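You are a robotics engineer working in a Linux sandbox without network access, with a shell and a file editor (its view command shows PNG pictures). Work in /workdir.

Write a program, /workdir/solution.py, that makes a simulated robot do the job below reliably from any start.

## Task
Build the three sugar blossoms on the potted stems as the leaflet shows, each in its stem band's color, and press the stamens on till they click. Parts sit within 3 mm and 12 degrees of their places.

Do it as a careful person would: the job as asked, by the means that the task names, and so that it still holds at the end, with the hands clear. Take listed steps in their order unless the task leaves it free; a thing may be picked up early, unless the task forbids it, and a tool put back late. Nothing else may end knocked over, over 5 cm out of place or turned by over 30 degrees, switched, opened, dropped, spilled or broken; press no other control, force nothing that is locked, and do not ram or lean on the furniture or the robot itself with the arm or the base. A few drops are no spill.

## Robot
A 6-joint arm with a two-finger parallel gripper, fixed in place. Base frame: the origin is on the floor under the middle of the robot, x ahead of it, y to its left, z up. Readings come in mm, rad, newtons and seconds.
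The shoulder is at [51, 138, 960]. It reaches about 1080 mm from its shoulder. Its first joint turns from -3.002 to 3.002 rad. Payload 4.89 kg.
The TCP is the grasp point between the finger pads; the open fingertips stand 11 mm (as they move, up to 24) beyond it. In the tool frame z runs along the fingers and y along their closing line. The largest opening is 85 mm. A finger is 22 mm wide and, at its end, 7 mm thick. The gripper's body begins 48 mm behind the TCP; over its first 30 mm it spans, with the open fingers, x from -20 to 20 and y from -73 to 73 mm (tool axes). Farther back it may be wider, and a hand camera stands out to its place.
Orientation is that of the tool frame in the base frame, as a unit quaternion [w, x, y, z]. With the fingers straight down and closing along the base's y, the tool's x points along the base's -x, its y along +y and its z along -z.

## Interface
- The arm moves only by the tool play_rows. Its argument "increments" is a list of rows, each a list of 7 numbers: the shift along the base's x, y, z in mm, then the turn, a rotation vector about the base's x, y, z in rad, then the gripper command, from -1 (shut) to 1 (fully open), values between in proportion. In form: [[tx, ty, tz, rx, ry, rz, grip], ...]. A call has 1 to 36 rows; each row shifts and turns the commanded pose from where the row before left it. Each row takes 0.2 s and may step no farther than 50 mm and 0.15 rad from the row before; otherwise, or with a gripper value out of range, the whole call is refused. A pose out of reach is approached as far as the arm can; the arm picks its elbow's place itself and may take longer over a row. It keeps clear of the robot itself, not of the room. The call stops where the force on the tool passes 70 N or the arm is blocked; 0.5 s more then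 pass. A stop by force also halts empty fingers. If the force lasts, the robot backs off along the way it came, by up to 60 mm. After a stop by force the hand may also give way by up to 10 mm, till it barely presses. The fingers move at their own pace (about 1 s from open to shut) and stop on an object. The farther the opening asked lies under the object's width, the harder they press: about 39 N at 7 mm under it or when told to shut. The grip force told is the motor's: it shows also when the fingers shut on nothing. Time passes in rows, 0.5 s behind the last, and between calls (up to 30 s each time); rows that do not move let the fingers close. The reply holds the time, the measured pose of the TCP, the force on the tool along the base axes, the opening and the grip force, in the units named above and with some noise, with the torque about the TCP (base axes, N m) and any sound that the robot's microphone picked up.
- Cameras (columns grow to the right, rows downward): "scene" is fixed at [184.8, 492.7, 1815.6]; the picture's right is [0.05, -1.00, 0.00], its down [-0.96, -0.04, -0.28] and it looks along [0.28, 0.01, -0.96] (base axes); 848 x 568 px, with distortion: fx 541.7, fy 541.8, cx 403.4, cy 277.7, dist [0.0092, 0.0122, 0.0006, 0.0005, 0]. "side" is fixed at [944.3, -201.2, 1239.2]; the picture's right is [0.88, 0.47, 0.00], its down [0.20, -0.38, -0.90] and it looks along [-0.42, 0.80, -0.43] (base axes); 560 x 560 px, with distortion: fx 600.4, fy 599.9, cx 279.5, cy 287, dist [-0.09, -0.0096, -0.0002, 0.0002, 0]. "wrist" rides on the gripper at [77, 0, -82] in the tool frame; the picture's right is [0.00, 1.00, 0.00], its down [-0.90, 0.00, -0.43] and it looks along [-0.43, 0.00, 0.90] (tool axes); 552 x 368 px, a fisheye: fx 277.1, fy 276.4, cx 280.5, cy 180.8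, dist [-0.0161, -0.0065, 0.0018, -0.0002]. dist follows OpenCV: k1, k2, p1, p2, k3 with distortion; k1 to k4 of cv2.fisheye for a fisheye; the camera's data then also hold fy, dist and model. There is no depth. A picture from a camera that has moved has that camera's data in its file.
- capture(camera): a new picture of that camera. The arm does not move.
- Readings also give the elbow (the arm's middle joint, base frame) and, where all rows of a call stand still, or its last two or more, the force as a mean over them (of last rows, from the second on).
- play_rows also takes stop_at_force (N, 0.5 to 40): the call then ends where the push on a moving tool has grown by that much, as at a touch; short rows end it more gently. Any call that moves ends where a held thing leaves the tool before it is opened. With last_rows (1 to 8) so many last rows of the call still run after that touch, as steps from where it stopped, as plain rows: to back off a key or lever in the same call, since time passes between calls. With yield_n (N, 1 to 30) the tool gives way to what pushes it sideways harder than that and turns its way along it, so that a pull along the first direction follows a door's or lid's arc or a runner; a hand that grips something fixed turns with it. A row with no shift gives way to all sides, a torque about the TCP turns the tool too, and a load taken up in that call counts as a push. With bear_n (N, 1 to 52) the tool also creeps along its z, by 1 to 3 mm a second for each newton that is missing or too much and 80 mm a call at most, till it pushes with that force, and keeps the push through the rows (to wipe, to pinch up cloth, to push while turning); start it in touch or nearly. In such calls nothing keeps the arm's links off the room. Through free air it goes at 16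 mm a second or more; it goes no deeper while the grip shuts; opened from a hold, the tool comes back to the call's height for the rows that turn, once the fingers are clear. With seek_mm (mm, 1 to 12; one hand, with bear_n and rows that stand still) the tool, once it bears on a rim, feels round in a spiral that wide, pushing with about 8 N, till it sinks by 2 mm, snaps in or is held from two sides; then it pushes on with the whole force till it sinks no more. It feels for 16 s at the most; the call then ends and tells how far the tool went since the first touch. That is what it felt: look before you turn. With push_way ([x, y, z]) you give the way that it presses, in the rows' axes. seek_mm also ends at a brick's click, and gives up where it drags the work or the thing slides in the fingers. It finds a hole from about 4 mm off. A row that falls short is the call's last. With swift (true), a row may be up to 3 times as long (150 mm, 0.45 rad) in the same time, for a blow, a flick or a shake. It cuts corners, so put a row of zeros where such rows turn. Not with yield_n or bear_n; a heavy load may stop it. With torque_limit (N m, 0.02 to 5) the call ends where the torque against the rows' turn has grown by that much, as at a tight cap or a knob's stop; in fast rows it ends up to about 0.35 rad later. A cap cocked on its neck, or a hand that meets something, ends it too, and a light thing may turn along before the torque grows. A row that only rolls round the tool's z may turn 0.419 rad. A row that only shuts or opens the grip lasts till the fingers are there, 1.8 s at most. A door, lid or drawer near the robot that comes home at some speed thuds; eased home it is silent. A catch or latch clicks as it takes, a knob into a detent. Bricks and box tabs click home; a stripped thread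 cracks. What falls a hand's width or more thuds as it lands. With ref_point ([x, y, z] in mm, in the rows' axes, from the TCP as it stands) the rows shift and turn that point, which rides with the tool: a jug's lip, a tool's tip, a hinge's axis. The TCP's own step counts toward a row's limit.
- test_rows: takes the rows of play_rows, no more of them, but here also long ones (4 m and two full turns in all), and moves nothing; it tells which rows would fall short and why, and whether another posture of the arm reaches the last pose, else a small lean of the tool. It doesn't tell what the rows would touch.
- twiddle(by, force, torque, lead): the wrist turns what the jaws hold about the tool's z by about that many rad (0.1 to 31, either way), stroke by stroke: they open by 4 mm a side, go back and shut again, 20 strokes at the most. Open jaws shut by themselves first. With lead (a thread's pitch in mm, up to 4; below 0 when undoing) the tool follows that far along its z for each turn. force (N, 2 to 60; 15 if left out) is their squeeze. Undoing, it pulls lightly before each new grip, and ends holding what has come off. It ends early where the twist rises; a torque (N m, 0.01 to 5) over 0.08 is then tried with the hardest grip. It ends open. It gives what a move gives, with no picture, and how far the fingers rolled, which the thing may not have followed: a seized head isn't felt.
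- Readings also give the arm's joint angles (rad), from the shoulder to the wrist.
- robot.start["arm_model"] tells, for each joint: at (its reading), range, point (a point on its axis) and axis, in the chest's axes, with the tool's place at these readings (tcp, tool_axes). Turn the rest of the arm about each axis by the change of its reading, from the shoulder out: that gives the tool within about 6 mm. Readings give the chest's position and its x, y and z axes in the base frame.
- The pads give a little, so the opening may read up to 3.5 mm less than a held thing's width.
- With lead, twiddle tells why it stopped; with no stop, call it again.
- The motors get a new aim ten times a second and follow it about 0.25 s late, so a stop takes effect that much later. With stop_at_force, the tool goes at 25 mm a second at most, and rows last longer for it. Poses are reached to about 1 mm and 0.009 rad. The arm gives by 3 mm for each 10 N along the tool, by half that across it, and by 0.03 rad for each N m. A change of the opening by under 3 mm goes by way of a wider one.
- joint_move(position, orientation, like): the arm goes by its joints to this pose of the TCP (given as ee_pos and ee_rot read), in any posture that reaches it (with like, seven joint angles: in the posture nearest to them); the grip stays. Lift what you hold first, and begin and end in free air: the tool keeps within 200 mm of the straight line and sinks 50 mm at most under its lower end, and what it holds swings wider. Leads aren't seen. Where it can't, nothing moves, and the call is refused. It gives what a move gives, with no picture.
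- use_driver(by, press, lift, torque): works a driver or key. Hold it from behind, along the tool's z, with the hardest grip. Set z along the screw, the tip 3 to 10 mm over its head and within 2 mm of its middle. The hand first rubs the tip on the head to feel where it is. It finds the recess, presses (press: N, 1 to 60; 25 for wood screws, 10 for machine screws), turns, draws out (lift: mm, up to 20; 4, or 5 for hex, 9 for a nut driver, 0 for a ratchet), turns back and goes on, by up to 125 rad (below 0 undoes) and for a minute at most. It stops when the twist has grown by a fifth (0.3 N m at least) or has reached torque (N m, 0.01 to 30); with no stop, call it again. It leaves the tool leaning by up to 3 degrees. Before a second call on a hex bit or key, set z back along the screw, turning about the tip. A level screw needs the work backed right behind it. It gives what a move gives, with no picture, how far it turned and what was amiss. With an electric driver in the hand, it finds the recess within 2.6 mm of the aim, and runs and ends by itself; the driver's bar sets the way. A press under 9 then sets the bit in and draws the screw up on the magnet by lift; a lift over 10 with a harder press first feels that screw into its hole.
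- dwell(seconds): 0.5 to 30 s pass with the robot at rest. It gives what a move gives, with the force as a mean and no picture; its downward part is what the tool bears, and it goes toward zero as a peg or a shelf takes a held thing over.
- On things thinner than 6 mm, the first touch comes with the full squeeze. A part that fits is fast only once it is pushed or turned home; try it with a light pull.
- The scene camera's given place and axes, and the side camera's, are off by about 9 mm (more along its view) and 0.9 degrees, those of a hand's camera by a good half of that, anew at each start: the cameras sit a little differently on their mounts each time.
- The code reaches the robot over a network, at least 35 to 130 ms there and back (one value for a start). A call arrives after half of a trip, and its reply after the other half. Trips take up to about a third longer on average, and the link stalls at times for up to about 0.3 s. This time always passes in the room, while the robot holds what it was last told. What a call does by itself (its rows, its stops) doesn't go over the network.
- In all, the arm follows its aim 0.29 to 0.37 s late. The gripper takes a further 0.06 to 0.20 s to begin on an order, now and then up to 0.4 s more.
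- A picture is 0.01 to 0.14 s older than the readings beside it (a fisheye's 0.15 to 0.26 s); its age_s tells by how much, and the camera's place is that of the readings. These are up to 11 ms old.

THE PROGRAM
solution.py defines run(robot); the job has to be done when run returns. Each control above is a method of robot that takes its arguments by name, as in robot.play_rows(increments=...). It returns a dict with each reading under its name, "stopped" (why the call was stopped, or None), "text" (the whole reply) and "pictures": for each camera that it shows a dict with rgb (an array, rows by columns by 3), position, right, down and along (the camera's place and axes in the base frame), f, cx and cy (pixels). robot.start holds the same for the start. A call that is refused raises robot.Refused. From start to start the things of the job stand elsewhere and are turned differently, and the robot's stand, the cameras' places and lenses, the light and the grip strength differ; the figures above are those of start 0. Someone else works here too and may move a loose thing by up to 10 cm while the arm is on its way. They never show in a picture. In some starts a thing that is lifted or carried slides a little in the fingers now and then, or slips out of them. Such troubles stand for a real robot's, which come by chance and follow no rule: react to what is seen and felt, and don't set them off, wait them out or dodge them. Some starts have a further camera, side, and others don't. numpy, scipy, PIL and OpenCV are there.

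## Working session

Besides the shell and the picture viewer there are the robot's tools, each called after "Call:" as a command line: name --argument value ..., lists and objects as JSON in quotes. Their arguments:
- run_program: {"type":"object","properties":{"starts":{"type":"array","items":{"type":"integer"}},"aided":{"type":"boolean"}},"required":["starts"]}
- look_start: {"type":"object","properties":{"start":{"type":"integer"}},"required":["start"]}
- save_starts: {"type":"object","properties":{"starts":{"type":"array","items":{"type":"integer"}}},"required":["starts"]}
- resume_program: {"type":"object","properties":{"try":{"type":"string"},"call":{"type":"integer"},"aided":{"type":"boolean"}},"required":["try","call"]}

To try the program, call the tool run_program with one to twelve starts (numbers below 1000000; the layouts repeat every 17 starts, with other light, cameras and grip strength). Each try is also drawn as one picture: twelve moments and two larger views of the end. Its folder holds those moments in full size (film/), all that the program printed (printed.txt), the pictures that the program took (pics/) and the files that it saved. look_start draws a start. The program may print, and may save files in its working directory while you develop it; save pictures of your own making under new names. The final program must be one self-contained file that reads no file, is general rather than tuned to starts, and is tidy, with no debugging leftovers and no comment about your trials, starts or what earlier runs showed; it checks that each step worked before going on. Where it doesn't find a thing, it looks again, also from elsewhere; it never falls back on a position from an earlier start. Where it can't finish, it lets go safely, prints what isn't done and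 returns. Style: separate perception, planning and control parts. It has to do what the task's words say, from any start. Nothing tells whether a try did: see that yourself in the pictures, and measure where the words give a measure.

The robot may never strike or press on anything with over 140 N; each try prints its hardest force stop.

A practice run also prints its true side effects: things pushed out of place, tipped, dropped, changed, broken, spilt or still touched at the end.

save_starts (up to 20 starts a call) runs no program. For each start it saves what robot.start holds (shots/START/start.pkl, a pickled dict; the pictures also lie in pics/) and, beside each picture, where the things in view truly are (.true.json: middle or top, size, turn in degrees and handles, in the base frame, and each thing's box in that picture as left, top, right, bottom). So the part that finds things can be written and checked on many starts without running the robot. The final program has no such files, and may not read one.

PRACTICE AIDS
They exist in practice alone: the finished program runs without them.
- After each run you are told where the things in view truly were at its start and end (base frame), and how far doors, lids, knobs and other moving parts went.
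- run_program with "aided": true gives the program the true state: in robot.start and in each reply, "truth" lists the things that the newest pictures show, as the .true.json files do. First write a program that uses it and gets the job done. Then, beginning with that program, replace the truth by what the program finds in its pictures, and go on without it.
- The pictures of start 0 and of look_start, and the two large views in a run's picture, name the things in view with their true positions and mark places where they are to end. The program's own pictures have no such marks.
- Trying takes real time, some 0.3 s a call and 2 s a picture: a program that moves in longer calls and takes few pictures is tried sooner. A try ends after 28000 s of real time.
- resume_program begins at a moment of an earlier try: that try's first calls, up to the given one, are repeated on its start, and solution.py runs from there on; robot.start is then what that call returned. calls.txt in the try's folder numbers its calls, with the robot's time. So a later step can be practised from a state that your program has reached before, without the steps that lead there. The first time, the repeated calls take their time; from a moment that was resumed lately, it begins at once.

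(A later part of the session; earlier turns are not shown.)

```bash
cd /workdir; cat src/15_things.py src/20_view.py
```

```text
DESK_HEIGHT = 750.0
POST_HEIGHT = 25.0          # the parts wait on pins, this far above the desk
BORE = 2.5
SPINDLE = 37.0              # from a stem's collar to its tip
COLLARS = np.array([[76.1, 0.0, 144.2], [0.0, 20.0, 164.2], [-76.1, 0.0, 134.2]])     # in the pot's frame
BOWL = upright((0, 4, 0))
RIM_HEIGHT, SOIL_HEIGHT = 64.7, 60.0
STALKS = np.array([[(10, 2, 60), (34, 0, 81), (53, 0, 93), (68, 0, 104), (76, 0, 118)],
                   [(0, 8, 60), (0, 8, 94), (0, 13, 113), (0, 17, 132), (0, 19, 141)],
                   [(-10, 3, 60), (-34, 0, 78), (-54, 0, 88), (-70, 0, 97), (-76, 0, 109)]], float)
BOARD_BOX = np.array([(-134.0, -74.0, 0.0), (134.0, 91.0, 8.5)])
LEAFLET_SIZE = (420.0, 300.0)
PETAL_COLOURS = ("purple", "pink", "white")

LEAF = [(2.2, 5.3, 1.5), (6.0, 8.0, 2.5), (9.0, 12.0, 3.5), (10.6, 18.0, 4.3), (9.4, 24.0, 4.6),
        (6.1, 30.0, 4.8), (2.9, 34.0, 4.9), (0.0, 37.3, 5.1)]
SEPAL = [(2.3, 6.5, 8.8), (3.7, 7.5, 9.6), (4.7, 9.5, 10.5), (3.7, 11.5, 10.9), (2.2, 13.0, 11.1), (0.0, 14.4, 11.3)]
LARGE_PETAL = [(14.2, 19.6, 10.6), (13.6, 21.7, 11.0), (12.6, 23.8, 11.7), (11.2, 25.3, 12.1), (9.6, 26.4, 12.4),
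               (7.9, 27.5, 12.7), (6.0, 28.3, 12.8), (4.0, 28.6, 12.8), (2.0, 28.2, 12.4), (0.0, 27.3, 12.0)]
SMALL_PETAL = [(10.8, 14.8, 10.9), (10.3, 16.6, 11.8), (9.6, 18.0, 12.5), (8.4, 19.0, 12.8), (7.2, 19.8, 13.1),
               (5.9, 20.5, 13.3), (4.5, 21.0, 13.4), (3.0, 21.0, 13.2), (1.4, 20.7, 12.8), (0.0, 20.2, 12.3)]

# A part's frame has its origin under the hub. Built as the leaflet shows, its axes are the pot's.
# period: its symmetry; seat: its height above the collar. It is gripped along its y: span is its
# extent there, level the height at which the pads touch and depth how far the fingertips pass that.
# righting: the tilt from which it still falls upright.
Kind = namedtuple("Kind", "name period seat span level depth righting")
LEAVES = Kind("leaf pair", 180.0, 0.8, (-37.0, 37.0), 5.0, 12.0, 70.0)
CALYX = Kind("calyx", 72.0, 6.8, (-11.8, 14.5), 11.3, 9.0, 25.0)
LARGE_RING = Kind("large ring", 72.0, 17.5, (-26.7, 28.2), 12.8, 12.0, 90.0)
SMALL_RING = Kind("small ring", 72.0, 23.5, (-20.6, 19.9), 13.3, 8.0, 90.0)
STAMEN = Kind("stamen", 360.0 / 7, 29.5, (-6.3, 6.3), 10.0, 3.5, 25.0)
STEPS = (LEAVES, CALYX, LARGE_RING, SMALL_RING, STAMEN)

# The pins of the two boards: kind, x, y.
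BOARDS = {
    "board of greens": [(LEAVES, x, 42) for x in (-90, 0, 90)] + [(CALYX, x, -42) for x in (-112.5, -67.5, -22.5)]
                       + [(STAMEN, x, -42) for x in (22.5, 67.5, 112.5)],
    "board of petals": [(LARGE_RING, x, 42) for x in (-90, 0, 90)] + [(SMALL_RING, x, -42) for x in (-90, 0, 90)],
}


@functools.lru_cache(maxsize=None)
def part_shape(kind, colour):
    if kind is LEAVES:
        beside = [(x, y, 4) for x in (-19, 19) for y in (-18, 18)] + [(0, -46, 4), (0, 46, 4)]
        return hub(5.6, 5.2, colour).add(blade_ring(LEAF, 2, (0, 12, 2.5), colour, 24)).add_spots(beside, colour, -1)
    if kind is CALYX:
        shape = hub(6.8, 10.4, colour).add(blade_ring(SEPAL, 5, (0, 8, 8.5), colour, 8))
        return shape.add_spots(circle(21, 10, 8), colour, -1)
    if kind is STAMEN:
        shape = Shape().add_tube(-0.4, 11, 5.8, colour).add_rim(5.8, -0.4, colour).add_rim(2, -0.4, colour, hole=True)
        return shape.add_spots(circle(2.5, 8, 5), colour).add_spots(circle(17, 8, 6), colour, -1)
    petal, first, radius = (LARGE_PETAL, 0, 29) if kind is LARGE_RING else (SMALL_PETAL, 180, 21.5)
    shape = hub(5.7, 5.4, "pale" if colour == "white" else colour)
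    return shape.add(blade_ring(petal, 5, (0, 0, 1.0), colour, 12, first)).add_spots(circle(radius + 8, 12, 10), colour, -1)


def stem_shape(colour):
    """Band, collar and spindle, with the origin on top of the collar."""
    shape = Shape().add_tube(-21.7, -2.8, 4.7, colour).add_rim(4.7, -21.7, colour)
    shape.add_tube(-2.8, 0, 5.7, "green").add_rim(5.7, 0, "green").add_rim(5.7, -2.8, "green")
    shape.add_tube(0, 33, 1.75, "green").add_tube(33, 36, 1.75, "green", 1.1).add_rim(1.1, 36, "green")
    shape.add_spots([(0, 0, z) for z in (-20, -17, -14, -11)], colour)
    return shape.add_spots([(0, 0, z) for z in (-1, 6, 14, 22, 30)], "green")


def bowl_shape():
    shape = Shape().add_rim(50, RIM_HEIGHT, "white").add_rim(45, RIM_HEIGHT, "white", hole=True)
    shape.add_strip(circle(38, 0, 20), circle(49, RIM_HEIGHT - 1, 20))
    shape.add_spots(np.r_[circle(15, SOIL_HEIGHT, 4), circle(31, SOIL_HEIGHT, 10)], "soil")
    shape.add_spots(circle(47.5, RIM_HEIGHT, 10), "white").add_spots(circle(64, SOIL_HEIGHT, 10), "soil", -1)
    return shape.add_spots(circle(28, SOIL_HEIGHT, 5), "white", -1)


def pot_shape(colours):
    shape = Shape().add(bowl_shape(), BOWL)
    for collar, colour in zip(COLLARS, colours):
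        shape.add(stem_shape(colour), upright(collar))
    return shape


def grid(low, high, step):
    axes = [np.linspace(a, b, int((b - a) / step) + 2) if b > a else [a] for a, b in zip(low, high)]
    return np.stack(np.meshgrid(*axes), axis=-1).reshape(-1, 3)


@functools.lru_cache(maxsize=None)
def part_solid(kind, cell=3.0):
    shape = Shape().add(part_shape(kind, "green"))
    if kind is STAMEN:
        shape.add_tube(15.5, 17.5, 5.8, "yellow")
    return shape.cloud(cell)


def middle_of(kind):
    points = part_solid(kind)
    return np.array([0, 0, (points[:, 2].min() + points[:, 2].max()) / 2])


def radius_of(kind):
    return np.linalg.norm(part_solid(kind) - middle_of(kind), axis=1).max()


def pot_solid():
    """Points on the pot and its stems, to keep the hand off."""
    wall = [circle(40 + 10 * z / RIM_HEIGHT, z, 56) for z in np.linspace(0, RIM_HEIGHT, 11)] + [circle(45, RIM_HEIGHT, 56)]
    bowl = carry(BOWL, np.concatenate(wall + [circle(radius, SOIL_HEIGHT, radius) for radius in range(6, 45, 6)]))
    stalks = [resample(stalk, 24) + offset for stalk in STALKS for offset in 2.5 * np.r_[np.eye(3), -np.eye(3)]]
    stems = [collar + circle(4.7 if z < 0 else 1.8, z, 6) for collar in COLLARS for z in np.linspace(-24, SPINDLE, 16)]
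    return np.concatenate([bowl] + stalks + stems)


def board_solid(pins):
    top = grid((*BOARD_BOX[0, :2], BOARD_BOX[1, 2]), BOARD_BOX[1], 7)
    posts = [circle(4.5 if z <= POST_HEIGHT else 1.5, z, 6) + (x, y, 0) for _, x, y in pins for z in (13, 19, 25, 29)]
    return np.concatenate([top] + posts)


def finger_reach(opening):
    """How far the fingertips stand beyond the TCP."""
    return np.sqrt(57.0 ** 2 - (opening / 2 - 5.5) ** 2) - 33.0


def finger_boxes(opening):
    """Both fingers as boxes (low corner, high corner) in the tool's frame."""
    inner, tip = opening / 2, finger_reach(opening)
    side = np.array([[(-11, inner, tip - 38), (11, inner + 7.5, tip)],
                     [(-8, inner + 1, tip - 50), (8, inner + 14, tip - 9)],
                     [(-14, min(inner, 14), tip - 100), (14, inner + 28, tip - 44)]])
    return np.r_[side, np.sort(side * [1, -1, 1], axis=1)]


# Palm, wrist and camera.
HAND_BOXES = np.array([[(-20, -73, -78), (20, 73, -48)], [(-45, -55, -250), (45, 55, -78)],
                       [(40, -24, -130), (104, 24, -72)]], float)


def finger_faces(opening):
    shape = Shape()
    for low, high in finger_boxes(opening):
        shape.add_box(low, high)
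    return shape.faces


# ======================================================================================
# Perception
# ======================================================================================

# Colour classes: log(red / green) and log(blue / green), and their spreads.
CHROMA = {
    "green": ((-0.29, -0.72), (0.18, 0.29)),
    "soil": ((-0.14, -0.43), (0.12, 0.15)),
    "yellow": ((0.20, -1.40), (0.13, 0.38)),
    "white": ((0.03, -0.14), (0.10, 0.13)),
    "pale": ((-0.02, -0.30), (0.11, 0.20)),
    "pink": ((0.56, 0.10), (0.22, 0.16)),
    "purple": ((0.21, 0.42), (0.14, 0.22)),
}
PAPER = np.array([0.06, -0.12])
NO_FACES = np.zeros((0, 3, 3))


def sample(image, pixels):
    pixels = pixels.astype(np.float32)
    return cv2.remap(image, pixels[..., 0], pixels[..., 1], cv2.INTER_LINEAR)


class View:
    """One picture, with the camera's pose and the faces (the hand's, say) that stand in its way."""

    def __init__(self, picture):
        self.rgb = picture["rgb"].astype(np.float32)
        self.fisheye = picture.get("model") == "fisheye"
        self.focal = np.array([picture["f"], picture.get("fy", picture["f"])])
        self.centre = np.array([picture["cx"], picture["cy"]])
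        self.dist = np.array(picture.get("dist", np.zeros(5)), float)
        axes = np.array([picture["right"], picture["down"], picture["along"]], float).T
        self.given_pose = make_pose(picture["position"], Rotation.from_matrix(axes).as_matrix())
        self.pose = self.given_pose
        self.cast = np.zeros(2)
        self.obstacles = NO_FACES
        self.shaded = False         # whether what matters in it may be too dark to show its colour
        self.cache = {}

    def placed(self, pose, obstacles):
        """The same picture for work in the tool's frame, in the shade of the hand."""
        other = copy.copy(self)
        other.pose, other.obstacles, other.shaded, other.cache = pose, obstacles, True, {}
        return other

    @property
    def eye(self):
        return self.pose[:3, 3]

    def project(self, points):
        local = (points - self.eye) @ self.pose[:3, :3]
        flat, depth, k = local[..., :2], local[..., 2:], self.dist
        off_axis = np.maximum(np.linalg.norm(flat, axis=-1, keepdims=True), 1e-9)
        angle = np.arctan2(off_axis, depth)
        if self.fisheye:
            image = flat / off_axis * angle * np.polyval(np.r_[k[3::-1], 1], angle ** 2)
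        else:
            image = flat / np.maximum(depth, 1e-3)
            r2, mixed = np.sum(image ** 2, axis=-1, keepdims=True), np.prod(image, axis=-1, keepdims=True)
            image = (image * np.polyval([k[4], k[1], k[0], 1], r2) + 2 * mixed * k[2:4]
                     + (r2 + 2 * image ** 2) * k[3:1:-1])
        return np.where(angle < (1.02 if self.fisheye else 0.95), self.centre + self.focal * image, -100.0)

    def local_rays(self, pixels):
        matrix = np.array([[self.focal[0], 0, self.centre[0]], [0, self.focal[1], self.centre[1]], [0, 0, 1]])
        undistort = cv2.fisheye.undistortPoints if self.fisheye else cv2.undistortPoints
        flat = undistort(np.array(pixels, float).reshape(-1, 1, 2), matrix, self.dist).reshape(-1, 2)
        return unit(np.c_[flat, np.ones(len(flat))])

    def point_at(self, pixels, height):
        rays = self.local_rays(pixels) @ self.pose[:3, :3].T
        return self.eye + rays * (height - self.eye[2]) / np.minimum(rays[:, 2:], -1e-3)

    def shows(self, pixels, margin=4):
        rows, columns = self.rgb.shape[:2]
        return np.all((pixels > margin) & (pixels < (columns - margin, rows - margin)), axis=-1)

    def sees(self, points, obstacles=NO_FACES, slack=1.0):
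        """Which points lie in the picture and are not hidden."""
        seen = self.shows(self.project(points))
        seen[seen] = unobstructed(self.eye, points[seen], np.r_[self.obstacles, obstacles], slack)
        return seen

    def cached(self, key, make):
        if key not in self.cache:
            self.cache[key] = make()
        return self.cache[key]

    def clear_part(self):
        """A mask of the pixels that look past the obstacles and through the lens."""
        def make():
            rows, columns = self.rgb.shape[:2]
            pixels = np.mgrid[2:columns:4, 2:rows:4].T
            points = carry(self.pose, 2000 * self.local_rays(pixels))
            clear = self.shows(self.project(points), 0) & unobstructed(self.eye, points, self.obstacles)
            return cv2.resize(clear.reshape(pixels.shape[:2]).astype(np.float32), (columns, rows))
        return self.cached("clear", make)

    def chroma(self):
        def make():
            tone = np.log(cv2.GaussianBlur(self.rgb, (0, 0), 0.8) + 2)
            return tone[..., ::2] - tone[..., 1:2] - self.cast.astype(np.float32)
        return self.cached("chroma", make)

    def likeness(self, colour):
        """How well each pixel fits a colour class, from 0 to 1."""
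        def make():
            if colour == "petal":
                return np.max([self.likeness(name) for name in PETAL_COLOURS], axis=0)
            mean, spread = np.array(CHROMA[colour], np.float32)
            distance = np.sum(((self.chroma() - mean) / spread) ** 2, axis=-1)
            lit = np.clip(self.rgb.max(axis=-1) / 3 - 1, 0, 1)
            likeness = lit / (1 + (distance / 2) ** 2)
            if self.shaded:
                brightness = cv2.blur(self.rgb.mean(axis=-1), (2, 2)) / np.percentile(self.rgb, 75)
                likeness = np.maximum(likeness, 0.7 * np.clip(2 - 3.3 * brightness, 0, 1).astype(np.float32))
            return likeness
        return self.cached(colour, make)

    def gradients(self):
        """Relative changes of brightness and hue per pixel, along the columns and along the rows."""
        def make():
            sharp = cv2.GaussianBlur(self.rgb, (0, 0), 0.7)
            level = cv2.GaussianBlur(self.rgb, (0, 0), 2.5) + 10
            mix = np.array([[0.33, 0.34, 0.33], [1.3, -1.3, 0.0], [-0.5, -0.5, 1.0]], np.float32)
            return [(cv2.Sobel(sharp, cv2.CV_32F, dx, 1 - dx) / (8 * level)) @ mix.T for dx in (1, 0)]
        return self.cached("gradients", make)


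def unobstructed(eye, points, faces, slack=1.0):
    """Which points the eye sees past the triangles."""
    if not len(faces) or not len(points):
        return np.ones(len(points), bool)
    rays, corners = points - eye, faces - eye
    rays = (rays - slack * unit(rays)).astype(np.float32)
    walls = np.cross(corners, np.roll(corners, -1, axis=1))
    volume = np.sum(walls[:, 0] * corners[:, 2], axis=1)
    walls = (walls / np.where(np.abs(volume) < 1e-6, np.inf, volume)[:, None, None]).astype(np.float32)
    clear = []
    for block in np.array_split(rays, len(rays) * len(faces) // 500000 + 1):
        a, b, c = (block @ walls[:, side].T for side in range(3))
        clear.append(~np.any((a > 0) & (b > 0) & (c > 0) & (a + b + c > 1), axis=1))
    return np.concatenate(clear)


Probes = namedtuple("Probes", "points slopes weights offsets strengths pixels normals")
Fit = namedtuple("Fit", "pose score seen spread")
Freedom = namedtuple("Freedom", "twists search doubt")


def probe_edges(view, shape, pose, obstacles, reach):
    """Looks across each visible piece of the outline for the picture's edges, up to reach pixels off."""
    pieces, colours = shape.outline(carry(inverse(pose), view.eye))
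    points, steps, inward = carry(pose, pieces[:, 0]), pieces[:, 1] @ pose[:3, :3].T, pieces[:, 2] @ pose[:3, :3].T
    keep = view.sees(points, np.r_[carry(pose, shape.faces), obstacles])
    if not keep.any():
        return None
    points, steps, inward, colours = points[keep], steps[keep], inward[keep], colours[keep]
    pixels = view.project(points)
    jacobian = np.stack([view.project(points + 0.01 * axis) - pixels for axis in np.eye(3)], axis=-1) / 0.01
    along = np.einsum("nij,nj->ni", jacobian, steps)
    tangents = unit(along)
    normals = tangents[:, ::-1] * [1, -1]
    depth = np.einsum("ni,nij,nj->n", normals, jacobian, inward)
    normals *= np.where(depth > 0, -1, 1)[:, None]
    weights = np.minimum(np.linalg.norm(along, axis=1) / 2.5, 1)

    grid = np.arange(-reach - 2, reach + 2.1, 0.5)
    lines = pixels[:, None] + grid[:, None] * normals[:, None]
    gx, gy = (sum(sample(image, lines + side * tangents[:, None]) for side in (-0.8, 0.8)) / 2
              for image in view.gradients())
    across = np.linalg.norm(gx * normals[:, :1, None] + gy * normals[:, 1:, None], axis=-1)
    askew = np.linalg.norm(gx * tangents[:, :1, None] + gy * tangents[:, 1:, None], axis=-1)
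    hue = np.zeros_like(across)
    for colour in set(colours):
        hue[colours == colour] = sample(view.likeness(colour), lines[colours == colour])

    before, here, after = across[:, 3:-5], across[:, 4:-4], across[:, 5:-3]
    peak = (here > before) & (here >= after)
    offsets = grid[4:-4] + 0.25 * (before - after) / np.minimum(before - 2 * here + after, -1e-9) * peak
    strengths = (peak * here ** 2 / (here ** 2 + 0.05 ** 2 + 2 * askew[:, 4:-4] ** 2)
                 * (0.12 + 0.88 * hue[:, 1:-7]) * (1 - 0.5 * hue[:, 8:]))
    best = np.argsort(-strengths, axis=1)[:, :5]
    return Probes(points, np.einsum("ni,nij->nj", normals, jacobian), weights, np.take_along_axis(offsets, best, 1),
                  np.take_along_axis(strengths, best, 1), pixels, normals)


def edge_match(probes, moves, width):
    """For outline pieces moved by so many pixels: how well each meets an edge, and where that edge lies."""
    votes = probes.strengths * np.exp(-0.5 * ((probes.offsets - moves[:, None]) / width) ** 2)
    best = np.argmax(votes, axis=1)[:, None]
    return np.take_along_axis(votes, best, 1)[:, 0], np.take_along_axis(probes.offsets, best, 1)[:, 0]


def search_edges(probes, jacobian, search, cost):
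    """The move, on a grid within +-search, that lays the most outline on edges."""
    pace = np.percentile(np.abs(jacobian), 90, axis=0) * search
    step = max(0.7, (np.prod(2 * pace[pace > 0.5] + 1) / 12000) ** (1 / max(np.sum(pace > 0.5), 1)))
    axes = [np.linspace(-s, s, 2 * int(p / step + 0.5) + 1) if p > step / 2 else [0.0] for s, p in zip(search, pace)]
    moves = np.stack(np.meshgrid(*axes), axis=-1).reshape(-1, len(search))
    limit = int(np.abs(probes.offsets).max()) + 4
    grid = np.arange(-limit, limit + 0.1, 0.5)
    table = np.stack([edge_match(probes, np.full(len(jacobian), at), 0.5 + 0.6 * step)[0] for at in grid], axis=1)
    table = (table * probes.weights[:, None]).astype(np.float32)
    index = np.clip((moves @ jacobian.T).astype(np.float32) * 2 + (2 * limit + 0.5), 0, len(grid) - 1).astype(np.int32)
    return moves[np.argmax(table[np.arange(len(table)), index].sum(axis=1) - cost(moves))]


def fit_edges(shape, pose, views, freedom, obstacles=NO_FACES):
    """Moves a shape so that its outline lies on the edges in the views.

    freedom holds the twists that the shape may make (rows; outer axes), how far to search along each
    and how far the first pose is in doubt along each.
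    """
    twists, search, doubt = (np.array(item, float) for item in freedom)
    total, size = np.zeros(len(twists)), np.linalg.norm(shape.edges[:, 0], axis=1).max()
    travel = np.linalg.norm(search * (np.linalg.norm(twists[:, :3], axis=1) + size * np.linalg.norm(twists[:, 3:], axis=1)))
    for wide in (True, False, False):
        found = [probe_edges(view, shape, pose, obstacles,
                             int(np.clip(view.focal[0] * travel / np.linalg.norm(pose[:3, 3] - view.eye), 4, 24))
                             if wide else 3) for view in views]
        if not any(found):
            return Fit(pose, 0.0, 0.0, doubt)
        probes = Probes(*(np.concatenate(field) for field in zip(*filter(None, found))))
        jacobian = np.c_[probes.slopes, np.cross(probes.points - pose[:3, 3], probes.slopes)] @ twists.T
        move = np.zeros(len(twists))
        if wide:
            move = search_edges(probes, jacobian, search, lambda moves: 0.3 * np.sum((moves / doubt) ** 2, axis=1))
        for width in (1.4, 1.0, 1.0) if wide else (1.0, 0.7, 0.7, 0.7):
            votes, offsets = edge_match(probes, jacobian @ move, width)
            weighted = jacobian.T * (probes.weights * votes) / 0.5 ** 2
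            information = weighted @ jacobian + np.diag(doubt ** -2)
            move = np.linalg.solve(information, weighted @ offsets - total / doubt ** 2)
        pose, total = twisted(pose, move @ twists), total + move
    seen = probes.weights.sum()
    return Fit(pose, probes.weights @ votes / max(seen, 8), seen, np.sqrt(np.diag(np.linalg.inv(information))))
```

```bash
cd /workdir; cat src/25_find.py src/27_loose.py
```

```text
def planar(search, turn_search, height_doubt=0.05):
    """The freedom of a thing that stands upright."""
    spin = np.radians(turn_search)
    return Freedom(np.eye(6)[[0, 1, 2, 5]], [search, search, 0, spin], [search, search, height_doubt, spin + 1e-4])


def colour_score(shape, pose, views, obstacles=NO_FACES):
    """How much better the shape's spots show its colours than its gaps do, and what share of them is seen."""
    points, signs, colours = carry(pose, shape.spots[:, :3]), shape.spots[:, 3], np.array(shape.spot_colours)
    sums, counts = np.zeros(len(points)), np.zeros(len(points))
    for view in views:
        seen, pixels = view.sees(points, np.r_[carry(pose, shape.faces), obstacles], 8.0), view.project(points)
        for colour in set(colours[seen]):
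            chosen = seen & (colours == colour)
            sums[chosen] += sample(view.likeness(colour), pixels[None, chosen])[0]
        counts += seen
    spot, gap = (sums[signs == sign].sum() / max(counts[signs == sign].sum(), 1) for sign in (1, -1))
    return spot - gap, np.mean(counts[signs > 0] > 0)


def find_by_colour(shape, views, centre, radius, step, yaws):
    """The upright pose within radius of centre, with one of the yaws, at which the shape's colours fit best."""
    spots = shape.spots
    weights = spots[:, 3] / np.where(spots[:, 3] > 0, np.sum(spots[:, 3] > 0), np.sum(spots[:, 3] < 0))
    inner, border = int(radius / step), int(np.linalg.norm(spots[:, :2], axis=1).max() / step) + 2
    axis = step * np.arange(-inner - border, inner + border + 1)
    plane = np.stack(np.meshgrid(axis, axis, [0.0], indexing="ij"), axis=-1)[:, :, 0] + centre
    levels = 6 * np.round(spots[:, 2] / 6)
    maps = {}
    for level in set(levels):
        pixels = [view.project(plane + level * UP) for view in views]
        seen = [view.shows(at) * sample(view.clear_part(), at) for view, at in zip(views, pixels)]
        for colour in set(itertools.compress(shape.spot_colours, levels == level)):
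            total = sum(sample(view.likeness(colour), at) * mask for view, at, mask in zip(views, pixels, seen))
            maps[colour, level] = cv2.GaussianBlur(total / np.maximum(sum(seen), 1), (0, 0), 0.7)
    best, size = (-np.inf, None), 2 * inner + 1
    for yaw in yaws:
        cells = border + np.round(spots[:, :3] @ turn("z", yaw).T / step).astype(int)
        total = sum(np.float32(weight) * maps[colour, level][i:i + size, j:j + size]
                    for weight, colour, level, (i, j, _) in zip(weights, shape.spot_colours, levels, cells))
        i, j = np.unravel_index(np.argmax(total), total.shape)
        if total[i, j] > best[0]:
            best = total[i, j], upright(plane[border + i, border + j], yaw)
    return best


def find_upright(shape, views, centre, radius):
    """Searches by colour over all yaws, first coarsely and then finely."""
    _, pose = find_by_colour(shape, views, centre, radius, 4.0, np.arange(0, 360, 4.0))
    return find_by_colour(shape, views, pose[:3, 3], 8, 1.5, yaw_of(pose) + np.arange(-5, 5.1, 1.0))


def read_colours(shapes_by_colour, poses, views):
    """Gives each of three things another of the three petal colours."""
    scores = [{colour: colour_score(shapes_by_colour(colour), pose, views)[0] for colour in PETAL_COLOURS}
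              for pose in poses]
    return max(itertools.permutations(PETAL_COLOURS),
               key=lambda colours: sum(score[colour] for score, colour in zip(scores, colours)))


def key_points(view):
    grey = np.log(view.rgb.mean(axis=-1) + 8)
    grey = np.clip(128 + 170 * (grey - cv2.GaussianBlur(grey, (0, 0), 12)), 0, 255).astype(np.uint8)
    mask = cv2.erode((view.clear_part() > 0.9).astype(np.uint8), np.ones((13, 13)))
    points, marks = cv2.SIFT_create(1500, contrastThreshold=0.02, enable_precise_upscale=True).detectAndCompute(grey, mask)
    if len(points) < 2:
        return None
    return view.local_rays([point.pt for point in points]), np.sqrt(marks / marks.sum(axis=1, keepdims=True))


Matches = namedtuple("Matches", "views rays")


def match_views(views):
    """Pairs of views that show the same small mark, and the rays to it in the two cameras' frames."""
    found = [key_points(view) for view in views]
    pairs, rays = [], []
    for i, j in itertools.combinations([index for index, points in enumerate(found) if points], 2):
        for near, far in cv2.BFMatcher().knnMatch(found[i][1], found[j][1], k=2):
            if near.distance < 0.75 * far.distance:
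                pairs.append((i, j))
                rays.append((found[i][0][near.queryIdx], found[j][0][near.trainIdx]))
    return Matches(np.array(pairs, int).reshape(-1, 2), np.array(rays).reshape(-1, 2, 3))


def matched_rays(matches, poses):
    """For cameras at these poses: the first camera's place, the way to the second, and both rays."""
    first, second = poses[matches.views[:, 0]], poses[matches.views[:, 1]]
    a, b = (np.einsum("nij,nj->ni", pose[:, :3, :3], matches.rays[:, side]) for side, pose in enumerate((first, second)))
    return first[:, :3, 3], second[:, :3, 3] - first[:, :3, 3], a, b


def calibrate_mount(views, matches):
    """How the hand camera really sits relative to its given pose, or None if the matches do not tell."""
    given = np.array([view.given_pose for view in views])

    def epipolar_errors(twist):
        _, baseline, a, b = matched_rays(matches, given @ twisted(np.eye(4), twist))
        planes = np.cross(unit(baseline), a), np.cross(unit(baseline), b)
        return views[0].focal[0] * np.sum(planes[0] * b, axis=1) / np.sqrt(np.sum(np.square(planes), axis=(0, 2)) + 1e-9)

    twist, usual = np.zeros(6), np.array([4, 4, 4, 0.01, 0.01, 0.01])
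    for limit, scale in ((15, 2.0), (3, 0.5), (1.2, 0.3)):
        good = np.abs(epipolar_errors(twist)) < limit
        twist = least_squares(lambda x: np.r_[epipolar_errors(x)[good], 0.2 * x / usual], twist,
                              loss="cauchy", f_scale=scale, x_scale=usual).x
    return twisted(np.eye(4), twist) if good.sum() >= 80 and np.all(np.abs(twist) < 6 * usual) else None


def find_leaflet(views, matches):
    """Points that cover the leaflet: the slanted plane on which most of the raised marks lie."""
    eye, baseline, a, b = matched_rays(matches, np.array([view.pose for view in views]))
    normal = np.cross(a, b)
    parallax = np.linalg.norm(normal, axis=1)
    along = np.sum(np.cross(baseline, b) * normal, axis=1) / np.maximum(parallax, 1e-6) ** 2
    points = eye + along[:, None] * a
    points = points[(parallax > 0.15) & (np.abs(np.sum(baseline * unit(normal), axis=1)) < 0.003 * along)
                    & (points[:, 2] > DESK_HEIGHT + 20)]
    if len(points) < 30:
        return np.zeros((0, 3))
    trios = points[np.random.default_rng(0).integers(len(points), size=(300, 3))]
    normals = unit(np.cross(trios[:, 1] - trios[:, 0], trios[:, 2] - trios[:, 0]))
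    near = np.abs(points @ normals.T - np.sum(normals * trios[:, 0], axis=1)) < 2.5
    points = points[near[:, np.argmax(near.sum(axis=0) * (np.abs(np.abs(normals[:, 2]) - 0.5) < 0.3))]]
    middle = points.mean(axis=0)
    normal = np.linalg.svd(points - middle, full_matrices=False)[2][2]
    across = unit(np.cross(UP, normal * np.sign(normal[2])))
    upward = np.cross(normal * np.sign(normal[2]), across)
    sheet = make_pose(middle - upward * (middle[2] - DESK_HEIGHT) / upward[2], np.c_[across, upward, np.cross(across, upward)])
    left, right = np.percentile(carry(inverse(sheet), points)[:, 0], [0.5, 99.5])
    width, height = LEAFLET_SIZE
    return carry(sheet, grid((min(right - width + 10, left), 0, 0), (max(left + width - 10, right), height, 0), 10))


def colour_cast(views, leaflet):
    """The tint of light and camera, from the leaflet's paper."""
    tints = [sample(view.chroma(), view.project(leaflet[None, view.sees(leaflet)]))[0]
             for view in views if view.sees(leaflet).any()]
    return np.clip(np.median(np.concatenate(tints), axis=0) - PAPER, -0.2, 0.2) if tints else np.zeros(2)


class Part:
    """A sugar part.

    local is its pose on its stand, or in the base frame while it has none. While that is not known either,
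    way holds the two places between which it was lost.
    """

    def __init__(self, kind, colour, stand, local):
        self.kind, self.colour, self.stand, self.local = kind, colour, stand, local
        self.way = None

    def __str__(self):
        return f"{self.colour} {self.kind.name}"

    @property
    def shape(self):
        return part_shape(self.kind, self.colour)

    @property
    def pose(self):
        return self.stand.pose @ self.local if self.stand else self.local

    def put(self, stand, pose):
        self.stand, self.local = stand, inverse(stand.pose) @ pose if stand else pose

    def lose(self, first, last):
        self.stand, self.local, self.way = None, None, np.array([first, last])


class Stand:
    """A loose thing that carries parts: the pot or a board."""

    def __init__(self, name, body, solid):
        self.name, self.body, self.solid, self.pose = name, body, solid, None


class Scene:
    """What is known of the pot, the boards and the parts."""

    def __init__(self):
        self.pot = Stand("pot", pot_shape(["petal"] * 3), pot_solid())
        self.bands = None
        self.boards = [Stand(name, Shape(), board_solid(pins)) for name, pins in BOARDS.items()]
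        self.leaflet = np.zeros((0, 3))
        plain = {LEAVES: "green", CALYX: "green", STAMEN: "yellow"}
        self.parts = [Part(kind, plain.get(kind, "petal"), board, upright((x, y, POST_HEIGHT)))
                      for board in self.boards for kind, x, y in BOARDS[board.name]]

    def parts_on(self, stand, but=None):
        return [part for part in self.parts if part.stand is stand and part is not but]

    def shape_of(self, stand, but=None):
        shape = Shape().add(stand.body)
        for part in self.parts_on(stand, but):
            shape.add(part.shape, part.local, gaps=stand is not self.pot)
        return shape

    def solid(self, but=None):
        """Points on all that the hand has to keep off."""
        stands = [carry(stand.pose, stand.solid) for stand in [self.pot] + self.boards]
        parts = [carry(part.pose, part_solid(part.kind)) for part in self.parts if part is not but and part.local is not None]
        return np.concatenate(stands + parts + [self.leaflet])

    def faces_near(self, place):
        """The faces of the parts that may hide something at a place."""
        return np.concatenate([NO_FACES] + [carry(part.pose, part.shape.faces) for part in self.parts
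                                            if part.local is not None and np.linalg.norm(part.pose[:3, 3] - place) < 80])

    def coloured(self):
        """The things whose places are known, as (colour, points)."""
        things = [(part.colour, carry(part.pose, part_solid(part.kind))) for part in self.parts if part.local is not None]
        pot = carry(self.pot.pose, self.pot.solid)
        stems = pot[:, 2] > DESK_HEIGHT + 100
        things += [(colour, np.r_[pot[stems], self.leaflet]) for colour in ("green", "yellow") + PETAL_COLOURS]
        return things + [("white", pot[~stems])]

    def resting_places(self, centre, radius):
        """Rows of points where a part may have come to rest: low down round a centre, and on the pot."""
        low = grid(centre + (-radius, -radius, 6), centre + (radius, radius, 6), 4) + np.arange(0, 33, 8)[:, None, None] * UP
        high = carry(self.pot.pose, grid((-105, -45, 66), (105, 50, 200), 4.5))
        points = np.r_[low.reshape(-1, 3), high[np.linalg.norm(high[:, :2] - centre[:2], axis=1) < radius]]
        return points[:len(points) // 100 * 100].reshape(-1, 100, 3)

    def workplace(self):
        """A frame on the desk between the boards, with x along their row and y away from the desk's edge."""
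        first, second = (board.pose for board in self.boards)
        row = first[:3, 3] - second[:3, 3]
        return upright((first[:3, 3] + second[:3, 3]) / 2, bearing(row * np.sign(row @ first[:3, 0])))

    def collar(self, stem):
        return self.pot.pose @ upright(COLLARS[stem])

    def seat(self, kind, stem):
        return self.collar(stem) @ upright(kind.seat * UP)

    def discover(self, stand, views, centre, radius):
        """Searches for a stand round a centre; tells whether it was found."""
        shape = self.shape_of(stand)
        score, pose = find_upright(shape, views, centre, radius)
        note("discover", stand.name, score, pose[:3, 3], yaw_of(pose))
        return score > 0.22 and self.confirm(stand, views, pose, planar(4, 3, 1.0 if stand.pose is None else 0.01))

    def confirm(self, stand, views, pose, freedom):
        """Fits a stand near a pose and keeps the fit if both its edges and its colours agree with the views."""
        shape = self.shape_of(stand)
        fit = fit_edges(shape, pose, views, freedom)
        score, share = colour_score(shape, fit.pose, views)
        note("confirm", stand.name, "edge", fit.score, fit.seen, "colour", score, share, fit.pose[:3, 3], yaw_of(fit.pose))
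        if fit.score < 0.17 or score < 0.35 or (share < 0.15 and fit.seen < 100):
            return False
        stand.pose = fit.pose
        return True

    def stays(self, stand, view):
        """Whether a close view shows a stand where it was."""
        fit = fit_edges(self.shape_of(stand), stand.pose, [view], planar(3, 2))
        note("stays", stand.name, fit.score, fit.seen, twist_between(stand.pose, fit.pose)[[0, 1, 5]] * [1, 1, 57])
        return fit.score > 0.14

    def track(self, stand, views):
        """Follows a stand that may have been nudged or moved since it was last seen."""
        return (self.confirm(stand, views, stand.pose, planar(4, 3))
                or self.discover(stand, views, stand.pose[:3, 3], 140))

    def read_band_colours(self, views):
        self.bands = read_colours(stem_shape, [self.collar(stem) for stem in range(3)], views)
        self.pot.body = pot_shape(self.bands)

    def read_ring_colours(self, views):
        for kind in (LARGE_RING, SMALL_RING):
            rings = [part for part in self.parts if part.kind is kind]
            colours = read_colours(functools.partial(part_shape, kind), [ring.pose for ring in rings], views)
            for ring, colour in zip(rings, colours):
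                ring.colour = colour

    def measure_part(self, part, views, height_search=0.0):
        """Fits an upright part at any spin; returns the fit, or None if the views do not show it there."""
        others = carry(part.stand.pose, self.shape_of(part.stand, but=part).faces) if part.stand else NO_FACES
        spins = [0.0] if part.kind is STAMEN else np.arange(0, part.kind.period, 12.0 if part.kind.period < 90 else 20.0)
        search = [2.5, 2.5, height_search, 0 if part.kind is STAMEN else np.radians(10)]
        freedom = Freedom(np.eye(6)[[0, 1, 2, 5]], search, [2, 2, 0.3 + height_search, 1e-4 + 2 * search[3]])
        start = upright(part.pose[:3, 3], yaw_of(part.pose))
        fits = [fit_edges(part.shape, start @ upright((0, 0, 0), wrap(spin, part.kind.period)), views, freedom, others)
                for spin in spins]
        fit = max(fits, key=lambda fit: fit.score)
        score, share = colour_score(part.shape, fit.pose, views, others)
        note("part", part, "edge", fit.score, fit.seen, "colour", score, share, "moved", fit.pose[:3, 3] - start[:3, 3],
             wrap(yaw_of(fit.pose) - yaw_of(start), part.kind.period), np.array([f.score for f in fits]))
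        return fit if fit.score > 0.12 and (score > 0.25 or part.stand is self.pot) else None

    def spin_error(self, part):
        return abs(wrap(yaw_of(part.pose) - yaw_of(self.pot.pose), part.kind.period)) * (part.kind is not STAMEN)

    def measure_spindle(self, stem, views):
        """The collar's pose, from that stem's own outline."""
        parts = Shape()
        for part in self.parts_on(self.pot):
            parts.add(part.shape, part.pose)
        collar = self.collar(stem)
        fit = fit_edges(stem_shape(self.bands[stem]), collar, views,
                        Freedom(np.eye(6)[:3], [1.5, 1.5, 0], [0.7, 0.7, 0.3]), parts.faces)
        note("spindle", stem, "edge", fit.score, fit.seen, "moved", fit.pose[:3, 3] - collar[:3, 3], fit.spread)
        return fit.pose


def measure_held(part, held, view, fresh):
    """Fits a held part's pose in the tool's frame, from a view in that frame.

    One camera cannot tell a shift across the pads from one along them. A part that was just gripped is
    as high as it stood; later it moves by sliding down.
    """
    down = unit(-held[:3, 2] * (1, 0, 1))
    twists = np.r_[np.eye(6)[:1], [np.r_[down, 0, 0, 0]], np.eye(6)[[1, 4, 3, 5]]]
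    search = [2.5, 0, 0.8, 0, 0, 0] if fresh else [0, 2, 0, 0.15, 0, 0]
    doubt = [1.5, 0.15, 0.6, 0.04, 0.02, 0.05] if fresh else [0.15, 2, 0.3, 0.08, 0.02, 0.05]
    count = 3 if part.kind is STAMEN else 6
    fits = [fit_edges(part.shape, shifted(held, slide * down), [view], Freedom(twists[:count], search[:count], doubt[:count]))
            for slide in ([0] if fresh else [0, 4, 8, 12, -4])]
    fit = max(fits, key=lambda fit: fit.score * (1.25 if fit is fits[0] else 1))
    note("held", part, fresh, "edge", fit.score, np.array([f.score for f in fits]), twist_between(held, fit.pose) * [1, 1, 1, 57, 57, 57])
    return fit


def paint(view, points, width):
    """A mask of the pixels round the points; width is in mm."""
    mask = np.zeros(view.rgb.shape[:2], np.float32)
    pixels = view.project(points)
    seen = view.shows(pixels, 0)
    if not seen.any():
        return mask
    mask[pixels[seen, 1].astype(int), pixels[seen, 0].astype(int)] = 1
    size = int(width * view.focal[0] / np.median(np.linalg.norm(points[seen] - view.eye, axis=1))) // 2 * 2 + 3
    return cv2.dilate(mask, np.ones((size, size)))


def unexplained(view, colour, known):
    """A mask of the pixels that show neither the hand nor one of the known (colour, points) of this colour."""
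    mask = view.clear_part()
    for other, points in known:
        if other == colour:
            mask = mask * (1 - paint(view, points, 4 if len(points) < 1000 else 10))
    return mask


def colour_in_space(views, known, colour, points, blur):
    """How well all the views that see each point agree that it has the colour, and how many see it."""
    total, count = 0, 0
    for view in views:
        sigma = blur * view.focal[0] / np.linalg.norm(points.reshape(-1, 3).mean(axis=0) - view.eye)
        image = cv2.GaussianBlur(view.likeness(colour) * unexplained(view, colour, known), (0, 0), sigma)
        pixels = view.project(points)
        seen = view.shows(pixels) * sample(view.clear_part(), pixels)
        total, count = total + seen * np.log(sample(image, pixels) + 0.06), count + seen
    return np.maximum(np.exp(total / np.maximum(count, 1e-3)) - 0.06, 0) * (count > 0.5), count


def spot_loose(part, now, at_first, points):
    """Those of the points that show the part's colour and did not at first, the likeliest first.

    now and at_first each hold views and the things known in them.
    """
    blur = min(radius_of(part.kind) / 3, 6)
    (colour, count), (before, _) = (colour_in_space(*sight, part.colour, points, blur) for sight in (now, at_first))
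    scores, points = ((colour - before) * np.clip(count - 1, 0, 1.5)).ravel(), points.reshape(-1, 3)
    places = []
    while len(places) < 4 and scores.max() > 0.05:
        places.append(points[np.argmax(scores)])
        note("candidate", part, scores.max(), places[-1])
        scores[np.linalg.norm((points - places[-1]) * (1, 1, 0.4), axis=1) < 12 + radius_of(part.kind)] = 0
    return places


def all_attitudes(kind):
    """Turns that cover every way that a part may lie; a stamen rests on its side or on an end."""
    tilts, spins = (3, [0]) if kind is STAMEN else (9, np.arange(0, kind.period, 18))
    return [turn("ZYZ", [way, tilt, spin - way]) for tilt in np.linspace(0, 180, tilts) for spin in spins
            for way in np.linspace(0, 360, int(15 * np.sin(np.radians(tilt))) + 1, endpoint=False)]


def match_silhouettes(part, views, known, place):
    """For each attitude, the pose near a place in which the part best covers its colour, with a score up to 1."""
    size = radius_of(part.kind)
    cell, reach = size / 14, 0.6 * size + 6
    body = part_solid(part.kind, round(cell * 0.8, 1)) - middle_of(part.kind)
    shifts = grid(-reach * np.ones(3), reach * np.ones(3), cell)
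    slack = int(1.8 * reach / cell) + 1
    patches = []
    for view in views:
        across = unit(np.cross(place - view.eye, view.pose[:3, 0]))
        axes = np.array([across, unit(np.cross(place - view.eye, across))])
        pixels = view.project(place + cell * np.mgrid[-slack - 15:slack + 16, -slack - 15:slack + 16].transpose(1, 2, 0) @ axes)
        worth = (np.minimum(2 * view.likeness(part.colour), 1) - 0.4) * unexplained(view, part.colour, known)
        patches.append((axes, sample(worth, pixels), tuple(np.round(shifts @ axes.T / cell + slack).astype(int).T)))
    matches = []
    for attitude in all_attitudes(part.kind):
        total, area = 0, 0
        for axes, patch, cells in patches:
            mask = np.zeros((31, 31), np.float32)
            mask[tuple(np.round(body @ (axes @ attitude).T / cell + 15).astype(int).T)] = 1
            total, area = total + cv2.matchTemplate(patch, mask, cv2.TM_CCORR)[cells], area + mask.sum()
        pose = make_pose(place + shifts[np.argmax(total)] - attitude @ middle_of(part.kind), attitude)
        matches.append((total.max(), total.max() / (0.6 * area), pose))
    return [match[1:] for match in sorted(matches, key=lambda match: -match[0])]


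def fit_loose(part, views, known, obstacles, place):
    """How well the views show a part that lies anyhow near a place, and its pose."""
    starts = []
    for cover, pose in match_silhouettes(part, views, known, place):
        alike = [other for _, other in starts if other[:3, 2] @ pose[:3, 2] > 0.6]
        if len(alike) < 5 and len(starts) < 16:
            starts.append((cover, pose))
    fits = []
    for cover, pose in starts:
        turns = UP[None] if part.kind is STAMEN else pose[:3, :3].T
        twists = np.r_[np.eye(6)[:3], np.c_[np.cross(turns, -pose[:3, :3] @ middle_of(part.kind)), turns]]
        search = np.r_[1.5, 1.5, 2.5, 0.2, 0.2, 0.17][:len(twists)]
        for share in (1, 0.4):
            fit = fit_edges(part.shape, pose, views, Freedom(twists, share * search, 2 * search), obstacles)
            pose = fit.pose
        fits.append((fit.score + 0.3 * cover, cover, fit))
    score, cover, fit = max(fits, key=lambda entry: entry[0])
    note("loose", part, "cover", cover, "edge", fit.score, carry(fit.pose, middle_of(part.kind)), tilt_of(fit.pose),
         sorted({(round(tilt_of(f.pose) / 10) * 10, round(float(w), 2)) for w, _, f in fits}, key=lambda x: -x[1])[:5])
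    return score, fit.pose
```

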